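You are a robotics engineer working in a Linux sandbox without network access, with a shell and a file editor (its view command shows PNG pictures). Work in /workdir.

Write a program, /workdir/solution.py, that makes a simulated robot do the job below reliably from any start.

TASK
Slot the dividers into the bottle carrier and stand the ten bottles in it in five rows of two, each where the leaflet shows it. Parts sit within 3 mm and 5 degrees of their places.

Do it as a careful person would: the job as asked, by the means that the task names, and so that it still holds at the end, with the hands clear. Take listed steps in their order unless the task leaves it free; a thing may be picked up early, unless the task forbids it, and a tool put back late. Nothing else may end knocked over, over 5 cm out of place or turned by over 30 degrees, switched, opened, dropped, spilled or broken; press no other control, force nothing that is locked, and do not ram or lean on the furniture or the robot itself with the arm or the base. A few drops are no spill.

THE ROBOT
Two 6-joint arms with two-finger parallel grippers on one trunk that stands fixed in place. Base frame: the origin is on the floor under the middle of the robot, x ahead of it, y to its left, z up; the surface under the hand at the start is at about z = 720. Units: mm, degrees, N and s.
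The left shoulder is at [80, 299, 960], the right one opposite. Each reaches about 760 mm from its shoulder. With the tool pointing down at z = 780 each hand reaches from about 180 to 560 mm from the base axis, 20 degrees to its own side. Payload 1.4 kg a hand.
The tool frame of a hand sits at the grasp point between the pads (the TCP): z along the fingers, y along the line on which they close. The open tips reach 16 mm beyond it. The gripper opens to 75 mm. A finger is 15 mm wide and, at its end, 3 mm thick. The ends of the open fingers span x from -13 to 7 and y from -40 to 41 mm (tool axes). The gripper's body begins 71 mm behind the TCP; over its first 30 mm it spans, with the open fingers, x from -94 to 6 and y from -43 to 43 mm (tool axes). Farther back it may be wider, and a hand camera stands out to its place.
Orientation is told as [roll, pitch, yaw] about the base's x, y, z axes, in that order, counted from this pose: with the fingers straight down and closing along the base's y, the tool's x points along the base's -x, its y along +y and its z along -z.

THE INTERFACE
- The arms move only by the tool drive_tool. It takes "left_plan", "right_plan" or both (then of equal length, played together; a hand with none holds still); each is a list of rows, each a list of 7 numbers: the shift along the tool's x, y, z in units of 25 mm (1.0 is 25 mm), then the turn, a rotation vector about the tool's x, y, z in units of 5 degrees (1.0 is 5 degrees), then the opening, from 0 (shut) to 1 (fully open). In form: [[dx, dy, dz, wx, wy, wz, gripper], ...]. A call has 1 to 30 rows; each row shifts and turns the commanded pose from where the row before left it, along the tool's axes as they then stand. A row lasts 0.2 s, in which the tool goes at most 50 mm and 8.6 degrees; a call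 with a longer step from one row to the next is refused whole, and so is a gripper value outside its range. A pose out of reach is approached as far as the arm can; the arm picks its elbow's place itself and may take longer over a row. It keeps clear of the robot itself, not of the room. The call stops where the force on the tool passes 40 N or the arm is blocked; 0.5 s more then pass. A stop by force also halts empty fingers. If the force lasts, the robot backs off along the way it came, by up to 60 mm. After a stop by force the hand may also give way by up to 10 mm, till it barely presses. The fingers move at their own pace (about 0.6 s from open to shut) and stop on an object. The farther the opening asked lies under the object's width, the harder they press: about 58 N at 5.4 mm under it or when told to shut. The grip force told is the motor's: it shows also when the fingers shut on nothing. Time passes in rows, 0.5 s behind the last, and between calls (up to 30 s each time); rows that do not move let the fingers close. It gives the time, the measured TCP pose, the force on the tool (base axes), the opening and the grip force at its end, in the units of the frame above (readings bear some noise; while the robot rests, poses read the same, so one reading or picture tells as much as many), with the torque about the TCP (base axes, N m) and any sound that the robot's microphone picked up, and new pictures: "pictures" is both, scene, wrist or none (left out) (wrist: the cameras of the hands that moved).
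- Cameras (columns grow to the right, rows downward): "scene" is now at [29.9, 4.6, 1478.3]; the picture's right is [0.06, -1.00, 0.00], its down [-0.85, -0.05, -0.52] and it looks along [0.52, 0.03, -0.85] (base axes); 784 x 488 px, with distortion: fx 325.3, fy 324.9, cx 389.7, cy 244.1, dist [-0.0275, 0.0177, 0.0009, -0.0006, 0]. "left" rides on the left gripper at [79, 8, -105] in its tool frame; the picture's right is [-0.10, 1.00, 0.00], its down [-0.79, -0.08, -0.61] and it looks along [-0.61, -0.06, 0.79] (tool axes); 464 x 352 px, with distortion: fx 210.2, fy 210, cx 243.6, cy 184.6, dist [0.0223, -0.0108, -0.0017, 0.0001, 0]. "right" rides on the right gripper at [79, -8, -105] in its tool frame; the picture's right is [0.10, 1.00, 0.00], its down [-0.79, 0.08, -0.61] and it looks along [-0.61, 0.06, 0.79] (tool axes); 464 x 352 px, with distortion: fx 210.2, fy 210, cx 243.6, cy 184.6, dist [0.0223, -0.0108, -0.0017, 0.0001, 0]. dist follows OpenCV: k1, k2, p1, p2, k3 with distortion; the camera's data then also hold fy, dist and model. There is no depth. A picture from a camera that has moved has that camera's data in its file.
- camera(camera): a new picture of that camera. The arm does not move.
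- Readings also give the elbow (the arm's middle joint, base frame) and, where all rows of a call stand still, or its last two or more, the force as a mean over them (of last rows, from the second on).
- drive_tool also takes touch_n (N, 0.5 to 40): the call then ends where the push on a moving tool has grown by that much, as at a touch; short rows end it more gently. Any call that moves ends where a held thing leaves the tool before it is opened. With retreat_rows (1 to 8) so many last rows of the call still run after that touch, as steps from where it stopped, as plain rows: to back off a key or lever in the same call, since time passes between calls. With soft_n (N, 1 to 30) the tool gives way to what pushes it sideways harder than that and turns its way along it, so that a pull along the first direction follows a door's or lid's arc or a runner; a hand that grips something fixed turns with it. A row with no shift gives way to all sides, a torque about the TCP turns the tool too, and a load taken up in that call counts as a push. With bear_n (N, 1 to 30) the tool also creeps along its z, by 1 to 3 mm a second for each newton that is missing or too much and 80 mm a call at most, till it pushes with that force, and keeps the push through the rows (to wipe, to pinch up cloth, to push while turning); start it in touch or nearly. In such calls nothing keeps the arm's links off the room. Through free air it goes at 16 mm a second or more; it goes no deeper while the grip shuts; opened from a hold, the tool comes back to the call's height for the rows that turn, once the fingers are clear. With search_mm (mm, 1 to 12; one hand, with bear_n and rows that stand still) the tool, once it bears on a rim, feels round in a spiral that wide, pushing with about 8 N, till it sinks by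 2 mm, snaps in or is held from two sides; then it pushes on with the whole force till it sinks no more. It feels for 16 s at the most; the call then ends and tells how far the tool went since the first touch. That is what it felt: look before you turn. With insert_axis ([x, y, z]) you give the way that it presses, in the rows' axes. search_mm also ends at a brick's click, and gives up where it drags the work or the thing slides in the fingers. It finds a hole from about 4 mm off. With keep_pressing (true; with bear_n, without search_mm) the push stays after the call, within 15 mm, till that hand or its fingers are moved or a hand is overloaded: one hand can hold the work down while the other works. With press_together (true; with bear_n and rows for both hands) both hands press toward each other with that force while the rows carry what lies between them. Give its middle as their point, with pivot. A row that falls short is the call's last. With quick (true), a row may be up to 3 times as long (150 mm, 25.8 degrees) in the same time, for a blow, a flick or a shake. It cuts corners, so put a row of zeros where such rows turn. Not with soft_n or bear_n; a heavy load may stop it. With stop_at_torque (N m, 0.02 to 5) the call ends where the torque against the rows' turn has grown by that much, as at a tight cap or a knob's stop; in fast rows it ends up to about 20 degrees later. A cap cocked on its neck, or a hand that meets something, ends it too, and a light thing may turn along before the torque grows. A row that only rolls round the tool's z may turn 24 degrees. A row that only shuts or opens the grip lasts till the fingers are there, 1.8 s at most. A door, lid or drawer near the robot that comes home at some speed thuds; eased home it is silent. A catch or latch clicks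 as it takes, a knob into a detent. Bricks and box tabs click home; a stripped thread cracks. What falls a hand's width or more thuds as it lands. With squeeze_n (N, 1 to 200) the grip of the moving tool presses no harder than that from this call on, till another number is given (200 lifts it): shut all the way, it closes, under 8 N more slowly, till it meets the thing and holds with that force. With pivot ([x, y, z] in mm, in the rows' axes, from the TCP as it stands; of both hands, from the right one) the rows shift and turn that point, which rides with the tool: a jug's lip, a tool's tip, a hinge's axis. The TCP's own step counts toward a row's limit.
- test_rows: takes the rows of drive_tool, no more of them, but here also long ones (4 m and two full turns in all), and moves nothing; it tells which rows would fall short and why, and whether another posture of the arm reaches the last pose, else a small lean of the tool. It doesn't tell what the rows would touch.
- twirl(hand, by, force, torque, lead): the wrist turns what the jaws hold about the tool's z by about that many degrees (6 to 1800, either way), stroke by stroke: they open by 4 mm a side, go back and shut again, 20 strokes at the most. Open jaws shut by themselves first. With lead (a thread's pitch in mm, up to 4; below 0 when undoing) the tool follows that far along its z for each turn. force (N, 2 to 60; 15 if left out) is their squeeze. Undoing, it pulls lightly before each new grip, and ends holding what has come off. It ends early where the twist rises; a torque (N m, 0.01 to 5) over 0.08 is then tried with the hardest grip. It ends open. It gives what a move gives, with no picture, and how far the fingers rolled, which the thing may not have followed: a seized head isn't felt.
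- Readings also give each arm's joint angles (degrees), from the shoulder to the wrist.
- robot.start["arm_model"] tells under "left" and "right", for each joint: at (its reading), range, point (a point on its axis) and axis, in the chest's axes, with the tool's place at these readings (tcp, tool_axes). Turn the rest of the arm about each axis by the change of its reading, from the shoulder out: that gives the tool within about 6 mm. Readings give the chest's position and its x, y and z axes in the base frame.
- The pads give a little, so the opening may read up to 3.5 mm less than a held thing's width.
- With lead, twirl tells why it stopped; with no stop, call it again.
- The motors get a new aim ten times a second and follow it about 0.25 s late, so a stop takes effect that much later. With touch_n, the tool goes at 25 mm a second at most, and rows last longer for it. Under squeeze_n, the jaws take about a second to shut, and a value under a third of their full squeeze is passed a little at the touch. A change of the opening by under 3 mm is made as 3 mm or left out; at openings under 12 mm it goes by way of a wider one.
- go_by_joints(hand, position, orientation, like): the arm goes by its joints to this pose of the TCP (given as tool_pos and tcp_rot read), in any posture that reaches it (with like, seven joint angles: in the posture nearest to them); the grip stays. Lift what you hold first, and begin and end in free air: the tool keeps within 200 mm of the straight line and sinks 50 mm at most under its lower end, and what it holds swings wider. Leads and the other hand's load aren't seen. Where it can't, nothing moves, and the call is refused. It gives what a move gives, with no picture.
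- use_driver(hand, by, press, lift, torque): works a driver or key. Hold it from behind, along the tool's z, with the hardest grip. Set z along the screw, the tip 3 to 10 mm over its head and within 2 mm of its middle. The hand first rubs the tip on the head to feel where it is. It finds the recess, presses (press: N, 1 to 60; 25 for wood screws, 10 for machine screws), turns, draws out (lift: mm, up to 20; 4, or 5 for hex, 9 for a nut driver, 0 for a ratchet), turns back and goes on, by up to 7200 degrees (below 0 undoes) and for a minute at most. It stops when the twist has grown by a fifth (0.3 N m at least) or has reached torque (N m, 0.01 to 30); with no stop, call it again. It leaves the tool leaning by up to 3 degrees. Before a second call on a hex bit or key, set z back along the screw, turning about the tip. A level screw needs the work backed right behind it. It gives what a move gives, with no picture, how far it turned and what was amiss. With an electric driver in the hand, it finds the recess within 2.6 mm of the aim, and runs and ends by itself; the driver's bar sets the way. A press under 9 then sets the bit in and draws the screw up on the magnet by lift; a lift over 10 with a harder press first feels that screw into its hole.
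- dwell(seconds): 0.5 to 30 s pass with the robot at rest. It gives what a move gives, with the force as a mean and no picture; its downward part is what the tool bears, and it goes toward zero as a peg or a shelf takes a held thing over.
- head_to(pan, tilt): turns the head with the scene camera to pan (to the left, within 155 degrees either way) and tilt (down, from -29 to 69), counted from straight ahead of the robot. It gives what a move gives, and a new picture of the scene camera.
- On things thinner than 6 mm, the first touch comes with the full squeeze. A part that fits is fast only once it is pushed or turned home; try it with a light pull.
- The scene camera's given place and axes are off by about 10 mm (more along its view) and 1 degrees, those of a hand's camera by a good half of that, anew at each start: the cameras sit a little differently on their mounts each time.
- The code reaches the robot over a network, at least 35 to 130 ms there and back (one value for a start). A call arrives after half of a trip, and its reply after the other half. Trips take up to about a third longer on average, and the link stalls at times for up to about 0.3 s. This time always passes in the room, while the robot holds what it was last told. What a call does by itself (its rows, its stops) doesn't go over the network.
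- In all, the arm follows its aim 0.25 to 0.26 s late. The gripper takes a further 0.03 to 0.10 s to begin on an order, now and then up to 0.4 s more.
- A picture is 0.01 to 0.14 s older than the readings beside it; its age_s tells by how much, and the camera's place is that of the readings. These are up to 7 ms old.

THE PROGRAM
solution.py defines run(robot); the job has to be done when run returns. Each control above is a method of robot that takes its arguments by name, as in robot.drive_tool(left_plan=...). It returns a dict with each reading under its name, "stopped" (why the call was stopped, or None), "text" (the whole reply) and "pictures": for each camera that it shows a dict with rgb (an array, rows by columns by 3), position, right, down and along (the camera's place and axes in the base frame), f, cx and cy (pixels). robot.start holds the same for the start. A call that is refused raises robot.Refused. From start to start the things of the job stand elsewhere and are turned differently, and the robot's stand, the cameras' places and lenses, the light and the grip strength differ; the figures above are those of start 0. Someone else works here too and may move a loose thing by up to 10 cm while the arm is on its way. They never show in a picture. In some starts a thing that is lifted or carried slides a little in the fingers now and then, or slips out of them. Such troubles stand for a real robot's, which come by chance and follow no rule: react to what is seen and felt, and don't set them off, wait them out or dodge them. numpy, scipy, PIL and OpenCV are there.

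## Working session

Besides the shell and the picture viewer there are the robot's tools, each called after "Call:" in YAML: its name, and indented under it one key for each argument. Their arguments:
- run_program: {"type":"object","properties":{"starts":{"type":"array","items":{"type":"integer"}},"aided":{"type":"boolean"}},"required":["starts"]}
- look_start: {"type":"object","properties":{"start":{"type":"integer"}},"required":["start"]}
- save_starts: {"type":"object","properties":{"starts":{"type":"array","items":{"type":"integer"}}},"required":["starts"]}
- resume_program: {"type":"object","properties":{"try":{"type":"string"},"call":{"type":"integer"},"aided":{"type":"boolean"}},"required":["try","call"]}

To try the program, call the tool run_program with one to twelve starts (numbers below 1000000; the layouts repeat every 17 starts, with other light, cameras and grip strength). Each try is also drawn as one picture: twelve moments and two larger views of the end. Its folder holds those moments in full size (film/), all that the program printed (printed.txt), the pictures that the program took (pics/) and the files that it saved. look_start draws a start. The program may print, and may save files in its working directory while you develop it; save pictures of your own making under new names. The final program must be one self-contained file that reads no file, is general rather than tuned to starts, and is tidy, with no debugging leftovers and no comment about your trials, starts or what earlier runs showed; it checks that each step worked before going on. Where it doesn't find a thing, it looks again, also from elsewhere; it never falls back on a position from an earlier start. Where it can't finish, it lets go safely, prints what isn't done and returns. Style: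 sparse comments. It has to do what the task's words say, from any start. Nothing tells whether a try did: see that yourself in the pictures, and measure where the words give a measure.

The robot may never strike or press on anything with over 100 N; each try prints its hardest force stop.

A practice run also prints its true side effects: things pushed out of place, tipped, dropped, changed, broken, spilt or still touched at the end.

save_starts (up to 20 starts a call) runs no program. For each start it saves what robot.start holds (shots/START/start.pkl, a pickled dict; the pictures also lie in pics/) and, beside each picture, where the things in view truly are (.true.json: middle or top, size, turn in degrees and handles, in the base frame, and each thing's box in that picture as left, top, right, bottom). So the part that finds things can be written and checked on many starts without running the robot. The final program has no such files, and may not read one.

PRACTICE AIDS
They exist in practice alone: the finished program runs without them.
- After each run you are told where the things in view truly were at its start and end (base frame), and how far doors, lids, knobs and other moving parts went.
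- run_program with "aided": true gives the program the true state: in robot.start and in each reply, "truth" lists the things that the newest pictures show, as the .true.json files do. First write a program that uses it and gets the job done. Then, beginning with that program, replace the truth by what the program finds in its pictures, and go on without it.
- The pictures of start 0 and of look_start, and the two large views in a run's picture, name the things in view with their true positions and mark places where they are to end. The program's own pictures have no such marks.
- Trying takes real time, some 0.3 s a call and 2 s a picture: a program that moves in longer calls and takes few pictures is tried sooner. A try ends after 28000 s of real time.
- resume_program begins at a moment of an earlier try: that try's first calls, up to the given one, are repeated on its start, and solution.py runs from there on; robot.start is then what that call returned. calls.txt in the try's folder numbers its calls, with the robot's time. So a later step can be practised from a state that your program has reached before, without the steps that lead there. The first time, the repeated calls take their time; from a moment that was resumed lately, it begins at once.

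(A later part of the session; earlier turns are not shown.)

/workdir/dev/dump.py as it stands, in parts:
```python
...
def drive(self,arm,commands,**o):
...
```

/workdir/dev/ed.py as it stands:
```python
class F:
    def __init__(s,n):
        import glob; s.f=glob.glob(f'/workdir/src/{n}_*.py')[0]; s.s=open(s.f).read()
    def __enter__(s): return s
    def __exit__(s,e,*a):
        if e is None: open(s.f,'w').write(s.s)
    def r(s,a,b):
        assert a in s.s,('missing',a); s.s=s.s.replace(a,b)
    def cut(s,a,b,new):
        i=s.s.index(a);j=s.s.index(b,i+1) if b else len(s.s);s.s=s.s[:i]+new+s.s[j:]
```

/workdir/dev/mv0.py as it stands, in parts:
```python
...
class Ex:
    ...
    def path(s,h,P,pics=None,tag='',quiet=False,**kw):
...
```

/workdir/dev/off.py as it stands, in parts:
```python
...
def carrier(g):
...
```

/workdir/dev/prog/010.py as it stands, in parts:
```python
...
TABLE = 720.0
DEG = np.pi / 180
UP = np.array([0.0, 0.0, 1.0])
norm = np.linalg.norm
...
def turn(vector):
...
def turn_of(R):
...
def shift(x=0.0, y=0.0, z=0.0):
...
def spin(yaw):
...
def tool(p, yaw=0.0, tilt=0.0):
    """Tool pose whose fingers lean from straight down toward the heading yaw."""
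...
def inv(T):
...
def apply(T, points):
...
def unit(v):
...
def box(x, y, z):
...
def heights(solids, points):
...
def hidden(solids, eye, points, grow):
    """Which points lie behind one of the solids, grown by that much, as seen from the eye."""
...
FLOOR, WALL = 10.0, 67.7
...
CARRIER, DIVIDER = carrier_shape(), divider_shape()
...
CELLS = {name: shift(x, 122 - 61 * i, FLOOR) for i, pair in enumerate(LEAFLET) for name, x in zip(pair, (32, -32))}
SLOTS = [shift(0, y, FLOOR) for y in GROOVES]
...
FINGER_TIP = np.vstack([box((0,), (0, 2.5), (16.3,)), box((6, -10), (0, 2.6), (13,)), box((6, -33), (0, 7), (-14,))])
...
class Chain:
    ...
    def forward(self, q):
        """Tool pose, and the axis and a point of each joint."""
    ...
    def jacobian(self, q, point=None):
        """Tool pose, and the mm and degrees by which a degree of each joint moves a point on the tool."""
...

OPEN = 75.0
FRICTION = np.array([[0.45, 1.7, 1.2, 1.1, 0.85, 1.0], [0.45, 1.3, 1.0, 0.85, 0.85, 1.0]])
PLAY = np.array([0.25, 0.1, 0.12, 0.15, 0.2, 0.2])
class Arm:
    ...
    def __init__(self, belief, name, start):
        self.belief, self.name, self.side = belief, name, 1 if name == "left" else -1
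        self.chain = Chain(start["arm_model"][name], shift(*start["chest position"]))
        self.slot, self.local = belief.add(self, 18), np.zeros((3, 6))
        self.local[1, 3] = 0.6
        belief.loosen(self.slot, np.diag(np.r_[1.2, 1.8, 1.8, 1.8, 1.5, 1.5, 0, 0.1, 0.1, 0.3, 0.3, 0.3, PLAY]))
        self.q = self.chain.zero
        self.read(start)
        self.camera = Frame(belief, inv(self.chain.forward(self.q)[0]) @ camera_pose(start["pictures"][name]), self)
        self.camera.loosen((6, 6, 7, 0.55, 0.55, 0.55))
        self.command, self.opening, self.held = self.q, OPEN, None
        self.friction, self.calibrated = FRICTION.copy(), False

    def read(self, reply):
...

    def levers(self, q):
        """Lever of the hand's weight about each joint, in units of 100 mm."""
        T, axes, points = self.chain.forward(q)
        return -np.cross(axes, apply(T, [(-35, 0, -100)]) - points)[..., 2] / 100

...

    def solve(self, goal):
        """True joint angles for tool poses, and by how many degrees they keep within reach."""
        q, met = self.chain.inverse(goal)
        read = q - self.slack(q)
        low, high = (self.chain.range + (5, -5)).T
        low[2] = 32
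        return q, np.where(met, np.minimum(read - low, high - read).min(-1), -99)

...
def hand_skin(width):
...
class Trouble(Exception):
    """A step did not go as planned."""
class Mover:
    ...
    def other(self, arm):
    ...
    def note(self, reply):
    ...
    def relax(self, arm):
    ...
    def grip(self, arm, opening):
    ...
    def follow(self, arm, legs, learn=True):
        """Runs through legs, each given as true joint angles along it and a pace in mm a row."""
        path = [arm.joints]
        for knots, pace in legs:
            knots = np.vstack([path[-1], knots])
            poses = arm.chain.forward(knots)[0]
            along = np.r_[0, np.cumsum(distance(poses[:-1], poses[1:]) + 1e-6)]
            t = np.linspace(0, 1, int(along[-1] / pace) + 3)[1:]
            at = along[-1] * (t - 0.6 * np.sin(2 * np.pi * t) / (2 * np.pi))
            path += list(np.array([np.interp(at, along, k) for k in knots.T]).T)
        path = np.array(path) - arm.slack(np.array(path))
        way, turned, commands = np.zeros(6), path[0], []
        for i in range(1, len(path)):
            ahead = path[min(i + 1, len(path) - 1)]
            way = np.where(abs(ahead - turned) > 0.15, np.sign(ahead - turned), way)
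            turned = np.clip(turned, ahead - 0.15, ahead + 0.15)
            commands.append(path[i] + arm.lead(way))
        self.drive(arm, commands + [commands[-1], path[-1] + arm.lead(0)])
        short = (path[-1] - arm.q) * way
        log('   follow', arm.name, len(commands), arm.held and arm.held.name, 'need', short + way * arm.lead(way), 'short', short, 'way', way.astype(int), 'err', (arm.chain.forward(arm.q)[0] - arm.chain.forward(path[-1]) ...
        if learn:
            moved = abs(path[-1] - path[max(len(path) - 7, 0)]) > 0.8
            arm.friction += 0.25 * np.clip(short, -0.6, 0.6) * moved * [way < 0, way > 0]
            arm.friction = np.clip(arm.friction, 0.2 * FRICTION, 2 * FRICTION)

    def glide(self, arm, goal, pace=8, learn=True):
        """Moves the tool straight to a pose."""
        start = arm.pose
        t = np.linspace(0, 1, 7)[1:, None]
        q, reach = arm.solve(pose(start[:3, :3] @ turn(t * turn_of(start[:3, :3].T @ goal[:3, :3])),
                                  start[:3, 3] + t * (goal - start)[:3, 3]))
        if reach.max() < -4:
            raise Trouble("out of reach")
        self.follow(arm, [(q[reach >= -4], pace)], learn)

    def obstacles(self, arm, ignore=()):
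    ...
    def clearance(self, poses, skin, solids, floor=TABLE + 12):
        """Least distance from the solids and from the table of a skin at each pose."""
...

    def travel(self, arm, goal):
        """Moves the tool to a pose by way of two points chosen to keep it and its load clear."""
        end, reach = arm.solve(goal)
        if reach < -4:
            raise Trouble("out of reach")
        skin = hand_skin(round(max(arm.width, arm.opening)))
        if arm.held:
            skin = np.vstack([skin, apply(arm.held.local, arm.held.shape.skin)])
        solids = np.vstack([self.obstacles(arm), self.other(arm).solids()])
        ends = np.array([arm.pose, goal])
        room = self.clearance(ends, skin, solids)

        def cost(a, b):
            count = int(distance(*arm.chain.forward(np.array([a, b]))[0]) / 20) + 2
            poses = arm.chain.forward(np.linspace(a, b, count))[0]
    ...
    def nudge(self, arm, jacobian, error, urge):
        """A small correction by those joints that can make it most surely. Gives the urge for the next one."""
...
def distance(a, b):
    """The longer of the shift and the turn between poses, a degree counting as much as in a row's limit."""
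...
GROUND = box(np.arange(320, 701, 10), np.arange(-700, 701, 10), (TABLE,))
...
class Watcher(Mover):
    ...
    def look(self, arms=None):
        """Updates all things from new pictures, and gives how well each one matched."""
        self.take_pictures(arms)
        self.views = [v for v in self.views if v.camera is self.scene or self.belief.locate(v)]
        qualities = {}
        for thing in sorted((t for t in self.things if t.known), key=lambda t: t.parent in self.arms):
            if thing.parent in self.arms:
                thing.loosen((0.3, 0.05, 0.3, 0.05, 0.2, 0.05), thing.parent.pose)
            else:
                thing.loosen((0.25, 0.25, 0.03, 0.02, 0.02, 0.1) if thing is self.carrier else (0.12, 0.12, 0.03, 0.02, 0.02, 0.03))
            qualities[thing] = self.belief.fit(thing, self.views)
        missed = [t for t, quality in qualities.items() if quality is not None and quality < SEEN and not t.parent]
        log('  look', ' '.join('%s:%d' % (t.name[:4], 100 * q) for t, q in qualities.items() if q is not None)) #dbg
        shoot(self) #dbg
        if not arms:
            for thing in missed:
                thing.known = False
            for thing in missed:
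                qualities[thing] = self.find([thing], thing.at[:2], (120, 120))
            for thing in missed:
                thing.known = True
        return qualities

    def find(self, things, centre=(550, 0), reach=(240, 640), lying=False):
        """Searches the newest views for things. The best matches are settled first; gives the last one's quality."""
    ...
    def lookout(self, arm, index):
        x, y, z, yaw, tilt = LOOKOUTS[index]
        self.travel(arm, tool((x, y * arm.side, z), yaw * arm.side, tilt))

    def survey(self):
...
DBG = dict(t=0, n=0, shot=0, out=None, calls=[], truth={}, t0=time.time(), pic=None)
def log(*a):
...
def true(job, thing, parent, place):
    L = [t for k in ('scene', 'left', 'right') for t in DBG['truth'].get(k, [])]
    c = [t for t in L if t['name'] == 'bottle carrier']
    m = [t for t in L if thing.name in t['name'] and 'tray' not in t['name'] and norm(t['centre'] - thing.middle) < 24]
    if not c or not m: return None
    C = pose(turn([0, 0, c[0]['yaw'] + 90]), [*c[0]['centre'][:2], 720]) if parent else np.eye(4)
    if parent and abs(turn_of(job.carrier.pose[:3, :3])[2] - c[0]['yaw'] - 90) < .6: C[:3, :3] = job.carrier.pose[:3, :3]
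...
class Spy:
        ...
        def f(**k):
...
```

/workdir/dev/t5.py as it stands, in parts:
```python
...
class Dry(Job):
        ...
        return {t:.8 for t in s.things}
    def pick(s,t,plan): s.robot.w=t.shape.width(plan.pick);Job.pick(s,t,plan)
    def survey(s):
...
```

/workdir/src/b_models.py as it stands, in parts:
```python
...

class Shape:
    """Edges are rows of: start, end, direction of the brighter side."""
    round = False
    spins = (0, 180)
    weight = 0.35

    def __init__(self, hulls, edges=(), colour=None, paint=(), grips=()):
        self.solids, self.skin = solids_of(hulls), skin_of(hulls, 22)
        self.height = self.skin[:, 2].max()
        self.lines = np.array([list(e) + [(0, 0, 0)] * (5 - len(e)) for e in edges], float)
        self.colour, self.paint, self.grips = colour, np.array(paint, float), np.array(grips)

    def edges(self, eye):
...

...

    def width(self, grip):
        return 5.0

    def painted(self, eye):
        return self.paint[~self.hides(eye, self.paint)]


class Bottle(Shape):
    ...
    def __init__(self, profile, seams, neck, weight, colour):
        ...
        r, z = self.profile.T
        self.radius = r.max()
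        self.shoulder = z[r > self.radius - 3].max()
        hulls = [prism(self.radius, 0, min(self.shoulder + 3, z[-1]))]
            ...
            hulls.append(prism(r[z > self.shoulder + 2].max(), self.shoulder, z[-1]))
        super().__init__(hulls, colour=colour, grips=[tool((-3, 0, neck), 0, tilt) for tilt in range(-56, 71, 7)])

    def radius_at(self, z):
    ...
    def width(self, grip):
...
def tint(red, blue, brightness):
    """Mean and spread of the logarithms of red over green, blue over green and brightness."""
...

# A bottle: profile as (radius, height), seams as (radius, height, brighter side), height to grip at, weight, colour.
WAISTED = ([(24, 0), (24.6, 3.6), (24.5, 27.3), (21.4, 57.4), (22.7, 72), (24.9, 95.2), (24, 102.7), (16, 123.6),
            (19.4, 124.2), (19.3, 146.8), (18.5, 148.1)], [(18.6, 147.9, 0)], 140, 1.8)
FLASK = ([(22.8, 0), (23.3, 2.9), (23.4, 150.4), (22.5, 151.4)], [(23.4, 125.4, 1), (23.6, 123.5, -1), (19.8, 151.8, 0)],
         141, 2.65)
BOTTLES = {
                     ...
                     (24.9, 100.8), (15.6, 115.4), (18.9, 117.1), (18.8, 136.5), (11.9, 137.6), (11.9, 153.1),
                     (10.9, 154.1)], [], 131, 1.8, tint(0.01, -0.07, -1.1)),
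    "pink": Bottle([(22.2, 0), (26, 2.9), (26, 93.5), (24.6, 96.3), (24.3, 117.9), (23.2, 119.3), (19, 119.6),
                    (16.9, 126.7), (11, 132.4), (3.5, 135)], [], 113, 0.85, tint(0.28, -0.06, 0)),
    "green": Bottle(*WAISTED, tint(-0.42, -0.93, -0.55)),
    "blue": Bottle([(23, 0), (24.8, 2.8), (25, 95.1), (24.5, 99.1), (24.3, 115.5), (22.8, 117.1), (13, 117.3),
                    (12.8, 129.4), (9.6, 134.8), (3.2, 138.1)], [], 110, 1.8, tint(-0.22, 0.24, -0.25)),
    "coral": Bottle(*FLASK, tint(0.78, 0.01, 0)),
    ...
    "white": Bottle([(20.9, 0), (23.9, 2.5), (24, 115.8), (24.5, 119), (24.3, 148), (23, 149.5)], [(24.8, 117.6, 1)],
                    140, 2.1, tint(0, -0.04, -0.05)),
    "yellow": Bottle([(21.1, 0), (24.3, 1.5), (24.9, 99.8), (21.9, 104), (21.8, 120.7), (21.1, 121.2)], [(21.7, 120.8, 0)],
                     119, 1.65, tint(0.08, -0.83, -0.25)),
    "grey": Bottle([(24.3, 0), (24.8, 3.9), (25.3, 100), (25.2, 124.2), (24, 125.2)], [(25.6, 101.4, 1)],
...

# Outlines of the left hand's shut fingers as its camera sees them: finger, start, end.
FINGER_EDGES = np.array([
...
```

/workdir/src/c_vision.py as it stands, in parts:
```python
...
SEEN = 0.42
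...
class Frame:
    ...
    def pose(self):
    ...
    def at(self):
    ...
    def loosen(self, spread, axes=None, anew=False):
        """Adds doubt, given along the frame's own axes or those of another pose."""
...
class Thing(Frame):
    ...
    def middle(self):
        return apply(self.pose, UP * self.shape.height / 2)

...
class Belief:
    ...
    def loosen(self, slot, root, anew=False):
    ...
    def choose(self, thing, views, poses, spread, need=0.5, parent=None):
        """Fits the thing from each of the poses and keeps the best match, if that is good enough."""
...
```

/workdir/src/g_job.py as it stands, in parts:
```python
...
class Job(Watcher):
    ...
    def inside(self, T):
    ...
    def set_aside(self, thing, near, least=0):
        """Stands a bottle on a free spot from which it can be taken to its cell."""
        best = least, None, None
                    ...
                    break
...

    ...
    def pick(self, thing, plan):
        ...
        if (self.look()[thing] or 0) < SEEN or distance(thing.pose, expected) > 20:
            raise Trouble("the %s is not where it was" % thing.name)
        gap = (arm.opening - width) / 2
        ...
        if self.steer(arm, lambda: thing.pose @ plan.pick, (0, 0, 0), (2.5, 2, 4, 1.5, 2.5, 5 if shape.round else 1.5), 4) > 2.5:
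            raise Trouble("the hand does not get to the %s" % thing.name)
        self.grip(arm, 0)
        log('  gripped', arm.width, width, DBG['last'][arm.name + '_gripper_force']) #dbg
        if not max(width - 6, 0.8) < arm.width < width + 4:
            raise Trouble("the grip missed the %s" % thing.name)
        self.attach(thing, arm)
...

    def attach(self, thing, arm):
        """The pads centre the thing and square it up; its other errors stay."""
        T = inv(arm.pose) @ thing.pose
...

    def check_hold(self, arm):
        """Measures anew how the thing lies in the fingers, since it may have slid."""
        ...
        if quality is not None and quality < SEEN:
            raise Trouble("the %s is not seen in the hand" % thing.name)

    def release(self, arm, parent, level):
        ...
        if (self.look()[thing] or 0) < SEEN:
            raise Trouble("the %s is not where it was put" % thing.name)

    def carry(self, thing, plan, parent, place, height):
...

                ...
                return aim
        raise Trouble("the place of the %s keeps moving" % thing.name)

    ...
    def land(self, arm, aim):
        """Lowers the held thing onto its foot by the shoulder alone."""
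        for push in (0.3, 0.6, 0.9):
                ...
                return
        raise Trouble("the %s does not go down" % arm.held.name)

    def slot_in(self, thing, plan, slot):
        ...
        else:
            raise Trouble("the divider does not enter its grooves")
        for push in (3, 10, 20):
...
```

```bash
cd /workdir/dev && python - <<'E'
from ed import F
with F('b') as f:
    i=f.s.index('# Outlines of the left hand');hand=f.s[i:];f.s=f.s[:i].rstrip()+'\n'
    f.r('class Shape:',hand.rstrip()+'\n\n\nclass Shape:')
    f.r('''        super().__init__(hulls, colour=colour, grips=[tool((-3, 0, neck), 0, tilt) for tilt in range(-56, 71, 7)])
''','''        hands = [tool((-3, 0, 0), 0, tilt) for tilt in range(-56, 71, 7)]
        super().__init__(hulls, colour=colour, grips=[shift(z=neck - apply(T, FINGER_TIP)[:, 2].min()) @ T for T in hands])
''')
    for a,b in(('140, 1.8','124, 1.8'),('141, 2.65','126, 2.65'),('131, 1.8','116, 1.8'),('113, 0.85','99, 0.85'),('110, 1.8','97, 1.8'),('140, 2.1','125, 2.1'),('119, 1.65, tint(0.08','106, 1.65, tint(0.08'),('119, 1.65','104, 1.65')): f.r(a,b)
    f.r('height to grip at','how low to grip')
    f.r('''    def width(self, grip):
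        return 5.0

''','');f.r('    weight = 0.35\n','    width, weight = 5.0, 0.35\n')
    f.r('''    def width(self, grip):
        return 2 * float(self.radius_at(grip[2, 3]))

''','');f.r('        self.radius = r.max()\n','        self.radius, self.width = r.max(), 2 * self.radius_at(neck + 8)\n')
with F('d') as f:
    f.cut('FRICTION = ','PLAY','''STIFFNESS = np.array([14, 13.2, 13.2, 1.72, 1.72, 1.72])
FRICTION = np.array([0.53, 0.37, 0.73, 0.93, 0.88, 0.96])
DRAG = np.array([0, 0.31, 0.12, 0.4, 0.5, 0])
DROOP = np.array([0, 0.06, 0.03, 0.2, 0.3, 0])
''')
    f.r("self.friction, self.calibrated = FRICTION.copy(), False","self.friction, self.bias, self.calibrated = FRICTION.copy(), np.zeros(6), False")
    f.r("        self.command, self.opening, self.held = self.q, OPEN, None\n","        self.command, self.opening = self.q, OPEN\n")
    f.r("        self.q = self.chain.zero\n","        self.q, self.held = self.chain.zero, None\n")
    f.cut('    def levers(self, q):','    def solve(','''    def moments(self, q):
        """About each joint: the lever of the hand's weight, and the moment of the load. Lengths in 100 mm."""
        T, axes, points = self.chain.forward(q)
        load = apply(self.held.local, self.held.shape.middle) if self.held else np.zeros(3)
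        hand, load = (-np.cross(axes, apply(T, [p]) - points)[..., 2] / 100 for p in ((-35, 0, -100), load))
        return hand, load * (self.held.shape.weight if self.held else 0)

    def levers(self, q):
        hand, load = self.moments(q)
        return hand + load / HAND_WEIGHT

    def slack(self, q):
        """True joint angles less the readings."""
        return self.local[0] + self.local[1] * self.levers(q) + self.local[2]

    def lead(self, way, q=None):
        """How far the command has to run ahead of each joint to move it that way, or to keep it still."""
        hand, load = self.moments(self.q if q is None else q)
        load = load / STIFFNESS
        return way * (self.friction + DRAG * abs(hand) + 0.08 * abs(load)) + self.bias - DROOP * hand - load

''')
    f.r('OPEN = 75.0\n','OPEN, HAND_WEIGHT = 75.0, 10.0\n')
with F('b') as f:
    f.r("        self.height = self.skin[:, 2].max()\n","        self.height = self.skin[:, 2].max()\n        self.middle = UP * self.height / 2\n")
with F('c') as f:
    f.r("UP * self.shape.height / 2","self.shape.middle")
with F('e') as f:
    f.r("path[i] + arm.lead(way))","path[i] + arm.lead(way, path[i]))");f.r("path[-1] + arm.lead(0)]","path[-1] + arm.lead(0, path[-1])]")
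    f.r("'need', short + way * arm.lead(way), ","")
    f.cut("            moved = abs(path[-1]","    def glide",'''            short = 0.08 * np.clip(short, -0.6, 0.6) * (abs(path[-1] - path[max(len(path) - 7, 0)]) > 0.8)
            arm.friction = np.clip(arm.friction + short, FRICTION - 0.4, FRICTION + 0.8)
            arm.bias = np.clip(arm.bias + short * way, -0.6, 0.6)

''')
E
cat > passive.py <<'E'
# passive.py RUN...: feeds a run's recorded readings and pictures to the current estimator; compares with the refined truth
import sys
from lib import *
exec(os.environ.get('X',''))
def go(run):
    D=glob.glob(f'/workdir/runs/*{run}')[0];C=pickle.load(open(D+'/calls.pkl','rb'));F=sorted(glob.glob(D+'/pics/*.png'),key=lambda f:int(os.path.basename(f).split('_')[0]))[3:]
    POS=pickle.load(open('pos.pkl','rb'));DBG['out']=open('/tmp/passive_%s.txt'%run,'w')
    class Rep:
        class Refused(Exception): pass
        start=C[0][2];i=0;p=0
        def camera(s,camera):
            while C[s.i+1][0]!='camera': s.step()
            s.i+=1;r=C[s.i][2];p=dict(r['pictures'][camera],rgb=cv2.imread(F[s.p])[:,:,::-1].copy());s.p+=1;s.truth+=r.get('truth',[]);return dict(pictures={camera:p})
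        def step(s):
            s.i+=1;n,k,r=C[s.i]
            if not isinstance(r,str): job.note(r);DBG['t']=r['time_s']
            return n,k,r
    for p in Rep.start['pictures'].values(): p['rgb']=cv2.imdecode(p['rgb'],1)
    rep=Rep();rep.truth=[];job=Job(rep);job.lookout=job.take_over=lambda *a:None;job.survey();out=[];fresh=None
    while rep.i+4<len(C) and DBG['t']<{'010_start3':530,'010_start14':700,'010_start5':503,'010_start8':568}.get(run,9999):
        if C[rep.i+1][0]!='camera':
            n,k,r=rep.step()
            for a in job.arms:
                if a.name+'_plan' in k:
                    g=k[a.name+'_plan'][-1][6]
                    if g==0 and not a.held: job.attach(min(job.things[1:],key=lambda t:norm((t.at-a.pose[:3,3])[:2])),a)
                    if g>0 and a.held: fresh=a.held;job.detach(a)
            continue
        cams=[]
        while C[rep.i+1+len(cams)][0]=='camera' and len(cams)<3: cams.append(C[rep.i+1+len(cams)][1]['camera'])
        rep.truth=[];h=[a for a in job.arms if a.held]
        if h and len(cams)==3: job.check_hold(h[0])
        elif h: rep.camera(cams[0]);continue
        else: job.look(None if len(cams)==3 else [a for a in job.arms if a.name in cams])
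        t=h[0].held if h else fresh;fresh=None
        if t and t.shape.round and job.inside(t.pose):
            m=[x for x in rep.truth if t.name in x['name']];Ct=[T for k,T in POS.items() if k[:2]==(D,'carrier')]
            if m and Ct:
                c=np.array(m[0]['centre']);k=(D,t.name,tuple(c))
                if k in POS and not h: c[:2]=POS[k][:2,3]
                e=apply(inv(job.carrier.pose),t.middle)-apply(inv(Ct[0]),c);arm=h[0] if h else arm
                y=unit((job.carrier.pose[:3,:3].T@arm.pose[:3,1])*(1,1,0))
                out.append((t.name,'free' if not h else 'low' if t.at[2]<760 else 'high',np.array([e@np.cross(y,UP),e@y,e[2]])))
    return out
if __name__=='__main__':
    from multiprocessing import Pool
    O=sum(Pool(2).map(go,sys.argv[1:]),[])
    for k in('high','low','free'):
        e=np.array([o[2] for o in O if o[1]==k]);print(k,len(e),'mean',e.mean(0),'sd',e.std(0),'max',abs(e).max(0))
    print({n:[round(o[2][0],1) for o in O if o[:2]==(n,'low')] for n in CELLS})
E
cd ../src && git -C /workdir status >/dev/null 2>&1 || (cd /workdir/src && git init -q . 2>/dev/null; echo); cp g_job.py ../dev/g_job_old.py; ls -a
```

```text
.
..
a_geo.py
b_models.py
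c_vision.py
d_arm.py
e_move.py
f_watch.py
g_job.py
z_dbg.py
```

```bash
cd /workdir/src && ls ../dev/g_job_old.py && rm g_job.py && cat > g_plan.py <<'E'


# ---------------------------------------------------------------- planning

Plan = namedtuple("Plan", "merit arm pick put")
GOOD = 10


def upright(T):
    return T[2, 2] > np.cos(8 * DEG)


class Planner(Watcher):
    """Chooses hands, grips, spots to set things aside on, and viewpoints."""

    def inside(self, T):
        return (abs(apply(inv(self.carrier.pose), T[:3, 3])[:2]) < (70, 160)).all()

    def rise(self, T):
        """How far a thing has to be above that pose to be clear of its surroundings."""
        if not self.inside(T):
            return 40
        at_end = abs(apply(inv(self.carrier.pose), T[:3, 3])[1]) > 105
        return max(TABLE + (HANDLE if at_end else FLOOR + DIVIDER.height) + 14 - T[2, 3], 40)

    def opening(self, shape, T):
        return min(shape.width + (12 if self.inside(T) else 30), OPEN)

    def merits(self, arm, shape, grips, T, opening, solids):
        """For each grip on a thing at T: its best merit, and the tool's pose in the thing's frame for it."""
        grips = spin(shape.spins)[:, None] @ grips
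        poses = T @ grips
        merit = np.full(poses.shape[:2], -199.0)
        outward = unit((T[:3, 3] - arm.chain.points[0]) * (1, 1, 0))
        ok = (poses[..., :3, 1] @ np.cross(UP, outward) > -0.5) & (poses[..., 2, 2] < -0.1)
        if ok.any():
            q, reach = arm.solve(np.array([poses[ok], shift(z=self.rise(T)) @ poses[ok]]))
            reach = reach.min(0)
            ok[ok], q, reach = reach > -4, q[:, reach > -4], reach[reach > -4]
        if ok.any():
            room = self.clearance(poses[ok], hand_skin(round(opening)), solids, TABLE + (12 if upright(T) else -4))
            merit[ok] = (np.minimum(room, 20) + 3 * np.minimum(room - 8, 0) - 0.03 * abs(q[0, :, 5])
                         + 0.3 * np.minimum(reach, 20) + 4 * np.minimum(reach, 0))
        return merit.max(0), grips[merit.argmax(0), np.arange(grips.shape[1])]

    def plan(self, thing, source, target, ignore=()):
        """The best hand and grip to take a thing from one pose to another."""
        shape, plans = thing.shape, []
        for arm in self.arms:
            solids = self.obstacles(arm, [thing, *ignore])
            first, picks = self.merits(arm, shape, shape.grips, source, self.opening(shape, source), solids)
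            second, puts = self.merits(arm, shape, shape.grips, target, shape.width + 8, solids)
            merit = np.minimum(first, second) + 0.2 * np.maximum(first, second)
            merit -= 0.12 * abs(shape.grips[:, 0, 3]) + 4 * shape.grips[:, 0, 2] ** 2
            i = merit.argmax()
            plans.append(Plan(merit[i], arm, picks[i], puts[i]))
        return max(plans, key=lambda plan: plan.merit)

    def plan_held(self, arm, target):
        """The best way to put the held thing at a pose, as it really lies in the fingers."""
        shape, grip = arm.held.shape, inv(arm.held.local)
        merit, put = self.merits(arm, shape, grip[None], target, shape.width + 8, self.obstacles(arm))
        return Plan(merit[0], arm, grip, put[0])

    def spots(self, thing, near):
        """Free places on the bare table, nearest first, that are not in the way of a divider's handling."""
        bare = (self.votes > 0.02).reshape(len(np.unique(GROUND[:, 0])), -1).astype(np.uint8)
        room = 10 * cv2.distanceTransform(np.pad(cv2.medianBlur(bare, 3), 1), cv2.DIST_L2, 5)[1:-1, 1:-1].ravel()
        spots = GROUND[room >= 50]
        solids = np.vstack([t.solids() for t in self.things if t.known and t is not thing])
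        spots = spots[heights(solids, spots + 40 * UP).max(1).min(0) > 55]
        loose = [d.pose for d in self.dividers if d.known and not d.parent]
        for T in loose + [self.carrier.pose @ slot for slot in SLOTS if loose]:
            spots = spots[(abs(apply(inv(T), spots)[:, :2]) > (240, 90)).any(1)]
        chosen = []
        for spot in spots[np.argsort(norm(spots - near, axis=1))]:
            if all(norm(spot - other) > 45 for other in chosen):
                chosen.append(spot)
        return [pose(p=spot) for spot in chosen[:10]]

    def make_way(self, plan, thing, target):
        """Puts the idle hand where it is clear of the work and sees the target across the other's line of sight."""
        arm, skin = self.other(plan.arm), hand_skin(round(OPEN))
        work = np.array([shift(z=z) @ T for T in (thing.pose @ plan.pick, target @ plan.put) for z in (0, 90)])
        q = plan.arm.solve(work)[0]
        busy = np.vstack([plan.arm.solids(q) for q in np.vstack([q, np.linspace(q[1], q[3], 6)])])
        may_stay = self.clearance(arm.pose, skin, busy) > 40
        if may_stay and not self.inside(target):
            return
        focus, options = target[:3, 3] + 90 * UP, [arm.pose]
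        for far, yaw, dip in product(range(220, 600, 40), range(10, 90, 15), (30, 42, 54)):
            T = tool((0, 0, 0), -arm.side * yaw, 68 - dip)
            sight = turn([0, 0, -arm.side * yaw]) @ turn([0, dip, 0])[:, 0]
            options.append(pose(p=focus - far * sight - (T @ arm.camera.local)[:3, 3]) @ T)
        options = np.array(options)
        eyes = (options @ arm.camera.local)[:, :3, 3]
        across = unit((focus - eyes) * (1, 1, 0)) @ work[2, :3, 1]
        screens = np.vstack([self.obstacles(arm, [thing]), plan.arm.solids(q[2])])
        marks = apply(target, thing.shape.skin)
        seen = np.array([1.05 - hidden(screens, eye, marks, 0).mean() for eye in eyes])
        score = seen * (0.1 + across ** 2) / norm(focus - eyes, axis=1) * (arm.solve(options)[1] > 0)
        score[0] *= (3 if plan.arm.held else 1.4) * may_stay
        for i in np.argsort(-score)[:np.count_nonzero(score)]:
            if not i:
                return
            if self.clearance(options[i], skin, busy) > 55 and self.clearance(options[i], skin, self.obstacles(arm)) > 40:
                log('  observer', arm.name, eyes[i], 'across', across[i], 'seen', seen[i]) #dbg
                return self.travel(arm, options[i], OPEN)
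        self.lookout(arm, 0)
E
cat > h_hand.py <<'E'


# ---------------------------------------------------------------- handling

class Handler(Planner):
    """Picks things up and puts them down under the cameras' watch."""

    def steer(self, arm, aim, tolerance, rounds, landing=False):
        """Corrects the tool by sight until it, or the foot of its load, lies as at the pose aim().

        With landing, the error is judged as it will be once the shoulder has lowered the load.
        Gives the error that is left, as a multiple of the tolerance."""
        urge = np.zeros(6)
        for left in range(rounds, -1, -1):
            point = arm.held.local[:3, 3] if arm.held else np.zeros(3)
            goal, here = aim(), apply(arm.pose, point)
            error = np.r_[apply(goal, point) - here, turn_of(goal[:3, :3] @ arm.pose[:3, :3].T)]
            J = arm.chain.jacobian(arm.joints, here)[1]
            across = unit(goal[:3, 1] * (1, 1, 0))
            W = np.kron(np.eye(2), [np.cross(across, UP), across, UP]) / np.array(tolerance)[:, None]
            if landing:
                W[:, 2] -= W @ J[:, 1] / J[2, 1]
            miss = W @ error
            if landing:
                W[2, 2] = 1 / tolerance[2]
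                miss[2] = (error[2] + tolerance[2] + 1) / tolerance[2]
            log('   steer', miss * tolerance) #dbg
            if abs(miss).max() < 1 or not left:
                return abs(miss).max()
            urge = self.nudge(arm, W @ J, miss, urge)
            if arm.held:
                self.check_hold(arm)
            else:
                self.look([arm])

    def pick(self, thing, plan):
        arm, shape, expected = plan.arm, thing.shape, thing.middle
        log('PICK', thing.name, thing.at, arm.name, 'merit', plan.merit, 'at', plan.pick[:3, 3], 'tilt', np.arccos(-plan.pick[2, 2]) / DEG) #dbg
        above = shift(z=apply(thing.pose, shape.skin)[:, 2].max() + 30 - (thing.pose @ plan.pick)[2, 3])
        goal = above @ thing.pose @ plan.pick
        self.travel(arm, goal, self.opening(shape, thing.pose))
        if (self.look()[thing] or 0) < SEEN or distance(above @ thing.pose @ plan.pick, goal) > 30:
            raise Trouble("the %s is not where it was" % thing.name)
        self.steer(arm, lambda: above @ thing.pose @ plan.pick, (8, (arm.opening - shape.width) / 4, 12, 4, 4, 4), 2)
        self.glide(arm, thing.pose @ plan.pick)
        self.look([arm])
        if self.steer(arm, lambda: thing.pose @ plan.pick, (2.5, 2, 3, 1.5, 2.5, 5 if shape.round else 1.5), 5) > 2:
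            raise Trouble("the hand does not get to the %s" % thing.name)
        self.grip(arm, 0)
        log('  gripped', arm.width, shape.width, DBG['last'][arm.name + '_gripper_force']) #dbg
        if not max(shape.width - 6, 0.8) < arm.width < shape.width + 2:
            raise Trouble("the grip missed the %s" % thing.name)
        self.attach(thing, arm)
        self.glide(arm, shift(z=self.rise(thing.pose)) @ arm.pose, learn=False)
        self.check_hold(arm)

    def attach(self, thing, arm):
        """The pads centre the thing and square it up; its other errors stay."""
        T = inv(arm.pose) @ thing.pose
        pinch = apply(inv(T), (0, 0, 0)) * ((0, 0, 1) if thing.shape.round else (1, 0, 1))
        axis = T[:3, 2 if thing.shape.round else 1]
        square = unit(axis * ((1, 0, 1) if thing.shape.round else (0, 1, 0)))
        R = turn(np.cross(axis, square) / DEG) @ T[:3, :3]
        arm.held = thing
        thing.put(arm.pose @ pose(R, apply(T, pinch) * (1, 0, 1) - R @ pinch), arm, (1, 0.6, 1, 0.4, 0.6, 0.4), arm.pose)

    def detach(self, arm):
        thing, T = arm.held, arm.held.pose
        parent, level = (self.carrier, TABLE + FLOOR) if self.inside(T) else (None, TABLE)
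        if thing.shape.round and upright(T):
            thing.put(shift(*T[:2, 3], level), parent, (1.5, 1.5, 0.2, 0.05, 0.05, 0))
        else:
            thing.put(T, parent, (1, 1, 4, 1, 1, 0.5))
        arm.held = None

    def check_hold(self, arm):
        """Measures anew how the thing lies in the fingers, since it may have slid or turned there."""
        thing = arm.held
        before = thing.local #dbg
        if arm.width < thing.shape.width / 6:
            raise Trouble("the %s has left the hand" % thing.name)
        R, give = thing.local[:3, :3].T, 0.5 if thing.shape.round else 1.5
        root = np.zeros((6, 4))
        root[:3, :2], root[:3, 2] = give * R[:, ::2], 2.5 * thing.pose[2, :3]
        root[:, 3] = give * np.r_[R @ np.cross((0, 1, 0), thing.local[:3, 3]) * DEG, R[:, 1]]
        self.belief.loosen(thing.slot, root)
        quality = self.look()[thing] or 0
        if quality < 0.6:
            turned = arm.pose @ pose(turn(box((0,), range(-42, 43, 6), (0,)))) @ thing.local
            poses = [shift(z=z) @ T for T in turned for z in (0, -10)]
            quality = self.belief.choose(thing, self.views, poses, (4, 4, 4, 2, 2, 1), max(quality + 0.04, SEEN), arm) or quality
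        log('  hold', quality, 'slid', (inv(before) @ thing.local)[:3, 3], turn_of((inv(before) @ thing.local)[:3, :3]), 'w', arm.width) #dbg
        if quality < SEEN:
            raise Trouble("the %s is not seen in the hand" % thing.name)

    def release(self, arm):
        """Lets go of the held thing and draws the hand off."""
        thing = arm.held
        self.detach(arm)
        self.relax(arm)
        self.grip(arm, arm.width + 11)
        self.glide(arm, shift(z=apply(thing.pose, thing.shape.skin)[:, 2].max() + 32 - arm.pose[2, 3]) @ arm.pose)
        if (self.look()[thing] or 0) < SEEN:
            raise Trouble("the %s is not where it was put" % thing.name)

    def carry(self, arm, place):
        """Brings the held thing over the pose place(). Gives the tool's pose as a function of the thing's height."""
        thing = arm.held

        def aim(z):
            return shift(z=z) @ place() @ plan.put @ inv(plan.pick) @ inv(thing.local)

        for _ in range(3):
            plan = self.plan_held(arm, place())
            if plan.merit < -20:
                raise Trouble("the %s cannot be brought to its place" % thing.name)
            self.make_way(plan, thing, place())
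            goal = aim(self.rise(place()))
            self.travel(arm, goal)
            self.check_hold(arm)
            if distance(aim(self.rise(place())), goal) < 20:
                return aim
        raise Trouble("the place of the %s keeps moving" % thing.name)

    def stand(self, arm, place):
        """Stands the held bottle at the pose place()."""
        thing, aim = arm.held, self.carry(arm, place)
        log('STAND', thing.name) #dbg
        if self.inside(place()):
            for height, lower in ((self.rise(place()), 42), (42, 6)):
                if self.steer(arm, lambda: aim(height), (2.2, 2.2, 8, 1.2, 1.2, 5), 5) > 1.8:
                    raise Trouble("the %s does not get over its cell" % thing.name)
                self.lower(arm, aim, lower)
            self.steer(arm, lambda: aim(0), (0.8, 0.8, 3.5, 1.2, 1.2, 6), 8, landing=True)
        else:
            self.lower(arm, aim, 6)
            self.steer(arm, lambda: aim(0), (8, 8, 5, 2, 2, 8), 3, landing=True)
        self.land(arm, aim)
        self.release(arm)
        log('STOOD', thing.name, *rel(self, thing, inv(self.carrier.pose) @ place())[:4]) #dbg

    def lower(self, arm, aim, height):
        self.glide(arm, aim(height), 7, learn=False)
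        self.check_hold(arm)
        if arm.pose[2, 3] > aim(height + 12)[2, 3] or not upright(arm.held.pose):
            raise Trouble("the %s is caught on something" % arm.held.name)

    def land(self, arm, aim):
        """Lowers the held thing onto its foot by the shoulder alone."""
        for push in (0.3, 0.6, 0.9):
            sink = -arm.chain.jacobian(arm.joints)[1][2, 1]
            step = max(arm.pose[2, 3] - aim(0)[2, 3], 0) / sink * np.eye(6)[1]
            lead = arm.lead((1 + push) * np.eye(6)[1])
            self.drive(arm, [arm.q + lead + k * step for k in (0.5, 1, 1, 1)] + [arm.q + step + arm.lead(0)])
            log('   land', step[1] * sink, 'left', ((arm.pose - aim(0)) @ arm.held.local)[:3, 3]) #dbg
            if arm.pose[2, 3] - aim(0)[2, 3] < 1.5:
                return
        if arm.pose[2, 3] - aim(0)[2, 3] > 6:
            raise Trouble("the %s does not go down" % arm.held.name)

    def slot_in(self, arm, place):
        """Lowers the held divider down its grooves to the pose place()."""
        thing, aim, mouth = arm.held, self.carry(arm, place), WALL - FLOOR
        slot = inv(self.carrier.pose) @ place() #dbg
        log('SLOT', slot[1, 3]) #dbg
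        for _ in range(4):
            self.glide(arm, aim(mouth + 8), 5)
            self.check_hold(arm)
            self.steer(arm, lambda: aim(mouth + 7), (1.2, 0.9, 5, 1.5, 1.2, 0.6), 7)
            self.glide(arm, aim(mouth - 20), 4, learn=False)
            self.check_hold(arm)
            log('  entered', *rel(self, thing, slot)) #dbg
            if thing.at[2] < TABLE + WALL - 9 and upright(thing.pose):
                break
        else:
            raise Trouble("the divider does not enter its grooves")
        for push in (3, 10, 20):
            self.glide(arm, aim(-push), 5, learn=False)
            self.check_hold(arm)
            log('  down', *rel(self, thing, slot)) #dbg
            if thing.at[2] < TABLE + FLOOR + 1.5:
                break
        self.release(arm)
        log('SLOTTED', *rel(self, thing, slot)) #dbg
E
cat > i_job.py <<'E'


# ---------------------------------------------------------------- the job

Step = namedtuple("Step", "name things place")


class Job(Handler):
    def __init__(self, robot):
        super().__init__(robot)
        self.steps = [Step("divider %d" % (i + 1), self.dividers, slot) for i, slot in enumerate(SLOTS)]
        self.steps += [Step(b.name + " bottle", [b], CELLS[b.name]) for b in self.bottles]

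    def offset(self, thing, place):
        """How far the thing is from a place in the carrier, in mm, a degree of lean counting 0.7."""
        T = inv(self.carrier.pose @ place) @ thing.pose
        return max(norm(apply(T, thing.shape.middle) - thing.shape.middle), 0.7 * np.arccos(min(T[2, 2], 1)) / DEG)

    def error(self, step):
        return min((self.offset(t, step.place) for t in step.things if t.known and t.parent not in self.arms), default=np.inf)

    def take(self, thing, plan, target):
        if plan.merit < -20:
            raise Trouble("there is no grip for the %s" % thing.name)
        self.make_way(plan, thing, target)
        self.pick(thing, plan)

    def set_aside(self, thing, near, least=-10):
        """Stands a bottle on a free spot from which it can be taken to its cell."""
        best = least, None, None
        for spot in self.spots(thing, near):
            plan = self.plan(thing, thing.pose, spot)
            if plan.merit > best[0]:
                merit = min(plan.merit, self.plan(thing, spot, self.carrier.pose @ CELLS[thing.name]).merit)
                log('  spot', spot[:3, 3], plan.merit, merit) #dbg
                if merit > best[0]:
                    best = merit + 1, plan, spot
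                if merit > 18:
                    break
        _, plan, spot = best
        if plan:
            self.take(thing, plan, spot)
            self.stand(plan.arm, lambda: spot)

    def clear_grip(self, thing, target):
        """Sets aside the bottles that stand in the way of the best grip."""
        bottles = [b for b in self.bottles if b.known and not b.parent and b is not thing]
        plan = self.plan(thing, thing.pose, target, bottles)
        for bottle in bottles:
            sweep = pose(p=box((0,), (0,), (0, 30, 60))) @ thing.pose @ plan.pick
            skin = hand_skin(round(self.opening(thing.shape, thing.pose)))
            if plan.merit > -20 and self.clearance(sweep, skin, bottle.solids(), 0).min() < 16:
                self.set_aside(bottle, bottle.at)

    def fetch_divider(self, target):
        """Takes a loose divider or, where its hand cannot reach the slot, one from a nearer slot."""
        seated = [d for d in self.dividers if d.known and min(self.offset(d, slot) for slot in SLOTS) < 6]
        loose = [d for d in self.dividers if d.known and d not in seated]
        if not loose:
            raise Trouble("a divider is missing")
        thing = min(loose, key=lambda d: norm(d.at - target[:3, 3]))
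        if self.plan(thing, thing.pose, target, self.bottles).merit < GOOD:
            thing = max([thing] + seated, key=lambda d: self.plan(d, d.pose, target, self.bottles).merit)
        self.clear_grip(thing, target)
        self.take(thing, self.plan(thing, thing.pose, target), target)

    def fetch_bottle(self, thing, target):
        if not thing.known:
            raise Trouble("the %s bottle is missing" % thing.name)
        plan = self.plan(thing, thing.pose, target)
        if plan.merit < GOOD:
            self.set_aside(thing, target[:3, 3], plan.merit + 4)
            plan = self.plan(thing, thing.pose, target)
        if plan.merit < 0:
            self.clear_grip(thing, target)
            plan = self.plan(thing, thing.pose, target)
        self.take(thing, plan, target)

    def do(self, step):
        def place():
            return self.carrier.pose @ step.place

        if not self.holder():
            if step.things is self.dividers:
                self.fetch_divider(place())
            else:
                self.fetch_bottle(step.things[0], place())
        arm = self.holder()
        if arm.held not in step.things or self.plan_held(arm, place()).merit < -20:
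            self.put_down(arm)
        elif step.things is self.dividers:
            self.slot_in(arm, place)
        else:
            self.stand(arm, place)

    def holder(self):
        return next((arm for arm in self.arms if arm.held), None)

    def put_down(self, arm):
        """Frees the hand of a thing that cannot go to its place as it is held."""
        thing = arm.held
        if thing.shape.round:
            places = self.spots(thing, thing.at)
        else:
            places = [self.carrier.pose @ s.place for s in self.steps if thing in s.things and self.error(s) > 20]
        best = max(places, key=lambda T: self.plan_held(arm, T).merit)
        (self.stand if thing.shape.round else self.slot_in)(arm, lambda: best)

    def recover(self):
        """Draws the hands back and finds again what is not where it was."""
        for arm in self.arms:
            if arm.held and arm.width < arm.held.shape.width / 6:
                arm.held.put(arm.held.pose, None, np.ones(6))
                arm.held.known, arm.held = False, None
            if arm.held:
                return self.glide(arm, shift(z=self.rise(arm.held.pose)) @ arm.pose, learn=False)
            if arm.opening == 0:
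                self.grip(arm, arm.width + 11)
                self.glide(arm, shift(z=40) @ arm.pose)
        for index in (0, 1, 2):
            for arm in self.arms:
                self.lookout(arm, index)
            self.look()
            for lying in (False, True):
                self.find([t for t in self.things if not t.known], lying=lying)
            if all(t.known for t in self.things):
                break

    def work(self):
        self.survey()
        tries = dict.fromkeys((s.name for s in self.steps), 0)
        while step := next((s for s in self.steps if self.error(s) > 2.2 and tries[s.name] < 4), None):
            tries[step.name] += 1
            log('STEP', step.name, tries[step.name], self.error(step)) #dbg
            try:
                self.do(step)
            except Trouble as trouble:
                log('TROUBLE', trouble) #dbg
                self.recover()
        for arm in self.arms:
            self.lookout(arm, 1)
        self.look()
        for b in self.bottles: log('FINAL', b.name, *rel(self, b, CELLS[b.name])[:4]) #dbg


def rel(job, thing, place): #dbg
    T = inv(job.carrier.pose @ place) @ thing.pose #dbg
    return apply(T, thing.shape.middle) - thing.shape.middle, np.arccos(min(T[2, 2], 1)) / DEG, 'true', true(job, thing, job.carrier, place), 'carrier', job.carrier.at[:2], turn_of(job.carrier.pose[:3, :3])[2] #dbg
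def run(robot):
    Job(robot).work()
E
cd ../dev && python - <<'E'
from ed import F
with F('e') as f:
    f.r('def travel(self, arm, goal):','def travel(self, arm, goal, opening=0):')
    f.r('''        skin = hand_skin(round(max(arm.width, arm.opening)))
''','''        arm.opening = opening
        skin = hand_skin(round(max(arm.width, opening)))
''')
with F('f') as f:
    f.r('yaw * arm.side, tilt))','yaw * arm.side, tilt), OPEN)')
    f.r("(0.12, 0.12, 0.03, 0.02, 0.02, 0.03))","\n                             (0.08, 0.08, 0.005, 0.002, 0.002, 0.02) if thing.parent else (0.12, 0.12, 0.03, 0.01, 0.01, 0.03))")
with F('h') as f:
    f.r("arm, shape, expected = plan.arm, thing.shape, thing.middle","arm, shape = plan.arm, thing.shape")
with F('z') as f:
    f.r("and norm(t['centre'] - thing.middle) < 24]","and (thing.shape.round or c and norm(t['centre'] - thing.middle - c[0]['centre'] + job.carrier.middle) < 24)]")
s=open('t5.py').read().replace('t.shape.width(plan.pick)','t.shape.width');open('t5.py','w').write(s)
E
time python passive.py 010_start14 010_start3 010_start5 010_start8
```

```text
../dev/g_job_old.py
high 23 mean [ 0.48 -0.4   0.08] sd [0.88 1.   1.41] max [3.26 4.06 5.97]
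low 21 mean [ 1.64  0.09 -0.13] sd [1.55 0.46 0.63] max [5.44 1.04 1.65]
free 21 mean [ 0.15 -0.1  -0.27] sd [0.33 0.32 0.39] max [0.84 0.74 0.93]
{'black': [-0.3, -0.3, -0.2, 1.8], 'pink': [1.3, 2.4, 1.0, 1.3], 'green': [1.7, 1.6, 5.3, 0.5], 'blue': [1.8, 1.3, 5.4, 1.8], 'coral': [0.7, -0.1], 'lilac': [1.5], 'purple': [3.7], 'white': [2.2], 'yellow': [], 'grey': []}
real	1m46.173s
user	3m3.449s
sys	0m2.794s
```

```bash
cd /workdir/dev && grep -E "hold" /tmp/passive_010_start14.txt | tail -24 | cut -c1-120; X='
ims=[]
def pic(job,n):
    h=[a for a in job.arms if a.held]
    if h and h[0].held.name in("pink","green","blue") and job.inside(h[0].held.pose) and h[0].held.at[2]<760:
        for v in sorted(job.views,key=lambda v:v.camera is not h[0].camera):
            s=4 if not v.camera.parent else 2.2 if v.camera is h[0].camera else 3;im=overlay(job.belief,v,s);c=v.project(h[0].held.middle+20*UP)*s
            if v.camera.parent: c=np.array(im.shape[1::-1])-c
            ims.append(cv2.getRectSubPix(im,(520,400),tuple(c.tolist())))
        mont(ims,3)
DBG["pic"]=pic
' python passive.py 010_start14
```

```text
312.5   hold 0.74 slid [-1.94 -2.15  2.41] [-0.79  0.04  0.  ] w 36.7
322.0   hold 0.65 slid [-0.67 -0.46 -0.04] [-0.3   0.47  0.01] w 36.7
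332.3   hold 0.62 slid [-7.03 -4.04 -0.14] [-1.46  2.45  0.03] w 36.7
371.4   hold 0.75 slid [1.55 4.11 1.87] [ 0.14 -0.23  0.  ] w 45.8
380.8   hold 0.77 slid [-0.32 -1.53 -0.24] [-0.46  0.09  0.  ] w 45.8
391.8   hold 0.7 slid [-0.38 -1.61 -0.36] [-0.08 -0.05  0.  ] w 45.8
421.6   hold 0.7 slid [-0.06  0.28  0.14] [ 0.05  0.09 -0.  ] w 36.5
428.8   hold 0.71 slid [ 1.1   0.51 -0.17] [ 0.22 -0.18  0.  ] w 36.5
439.2   hold 0.68 slid [-0.21  0.09  0.1 ] [ 0.02  0.27 -0.  ] w 36.5
470.0   hold 0.8 slid [0.69 2.53 0.89] [0.35 0.26 0.  ] w 45.8
475.9   hold 0.72 slid [-0.33 -0.42 -0.29] [ 0.05  0.11 -0.  ] w 45.8
486.9   hold 0.71 slid [-0.03 -0.06  0.46] [-0.26  0.13 -0.  ] w 45.8
521.8   hold 0.83 slid [-0.56  0.3   0.31] [0.19 0.25 0.  ] w 45.6
531.6   hold 0.8 slid [-0.65 -0.37  0.32] [ 0.02  0.01 -0.  ] w 45.6
542.0   hold 0.74 slid [ 0.84  0.57 -0.01] [ 0.2  -0.26  0.  ] w 45.6
575.1   hold 0.74 slid [ 2.93 -1.94 -0.2 ] [-0.71 -0.35 -0.  ] w 36.2
583.9   hold 0.74 slid [-1.77  0.18  0.16] [-0.02  0.3   0.  ] w 36.2
592.8   hold 0.68 slid [ 0.31 -0.07  0.15] [-0.11 -0.07 -0.  ] w 36.2
618.8   hold 0.78 slid [ 0.02  1.02 -0.07] [ 0.35 -0.13  0.  ] w 46.1
624.6   hold 0.78 slid [-0.71 -0.09 -0.04] [-0.03  0.27 -0.  ] w 46.1
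634.9   hold 0.66 slid [-10.09  -1.89   1.9 ] [-0.73  3.99 -0.02] w 45.8
667.5   hold 0.76 slid [ 5.11  2.28 -0.74] [ 0.55 -0.98 -0.  ] w 46.3
678.8   hold 0.71 slid [-3.3  -1.55  0.8 ] [-0.39  0.74  0.  ] w 46.3
686.1   hold 0.6 slid [-0.67 -0.27  0.41] [-0.13 -0.01  0.  ] w 46.1
high 8 mean [ 0.54 -0.08  0.57] sd [0.69 0.76 2.08] max [1.72 1.69 5.97]
low 8 mean [ 1.58  0.18 -0.35] sd [1.09 0.48 0.55] max [3.69 1.04 1.22]
free 8 mean [ 0.32 -0.03 -0.51] sd [0.29 0.36 0.29] max [0.84 0.74 0.93]
{'black': [-0.3], 'pink': [1.3], 'green': [1.7], 'blue': [1.8], 'coral': [0.7], 'lilac': [1.5], 'purple': [3.7], 'white': [2.2], 'yellow': [], 'grey': []}
```

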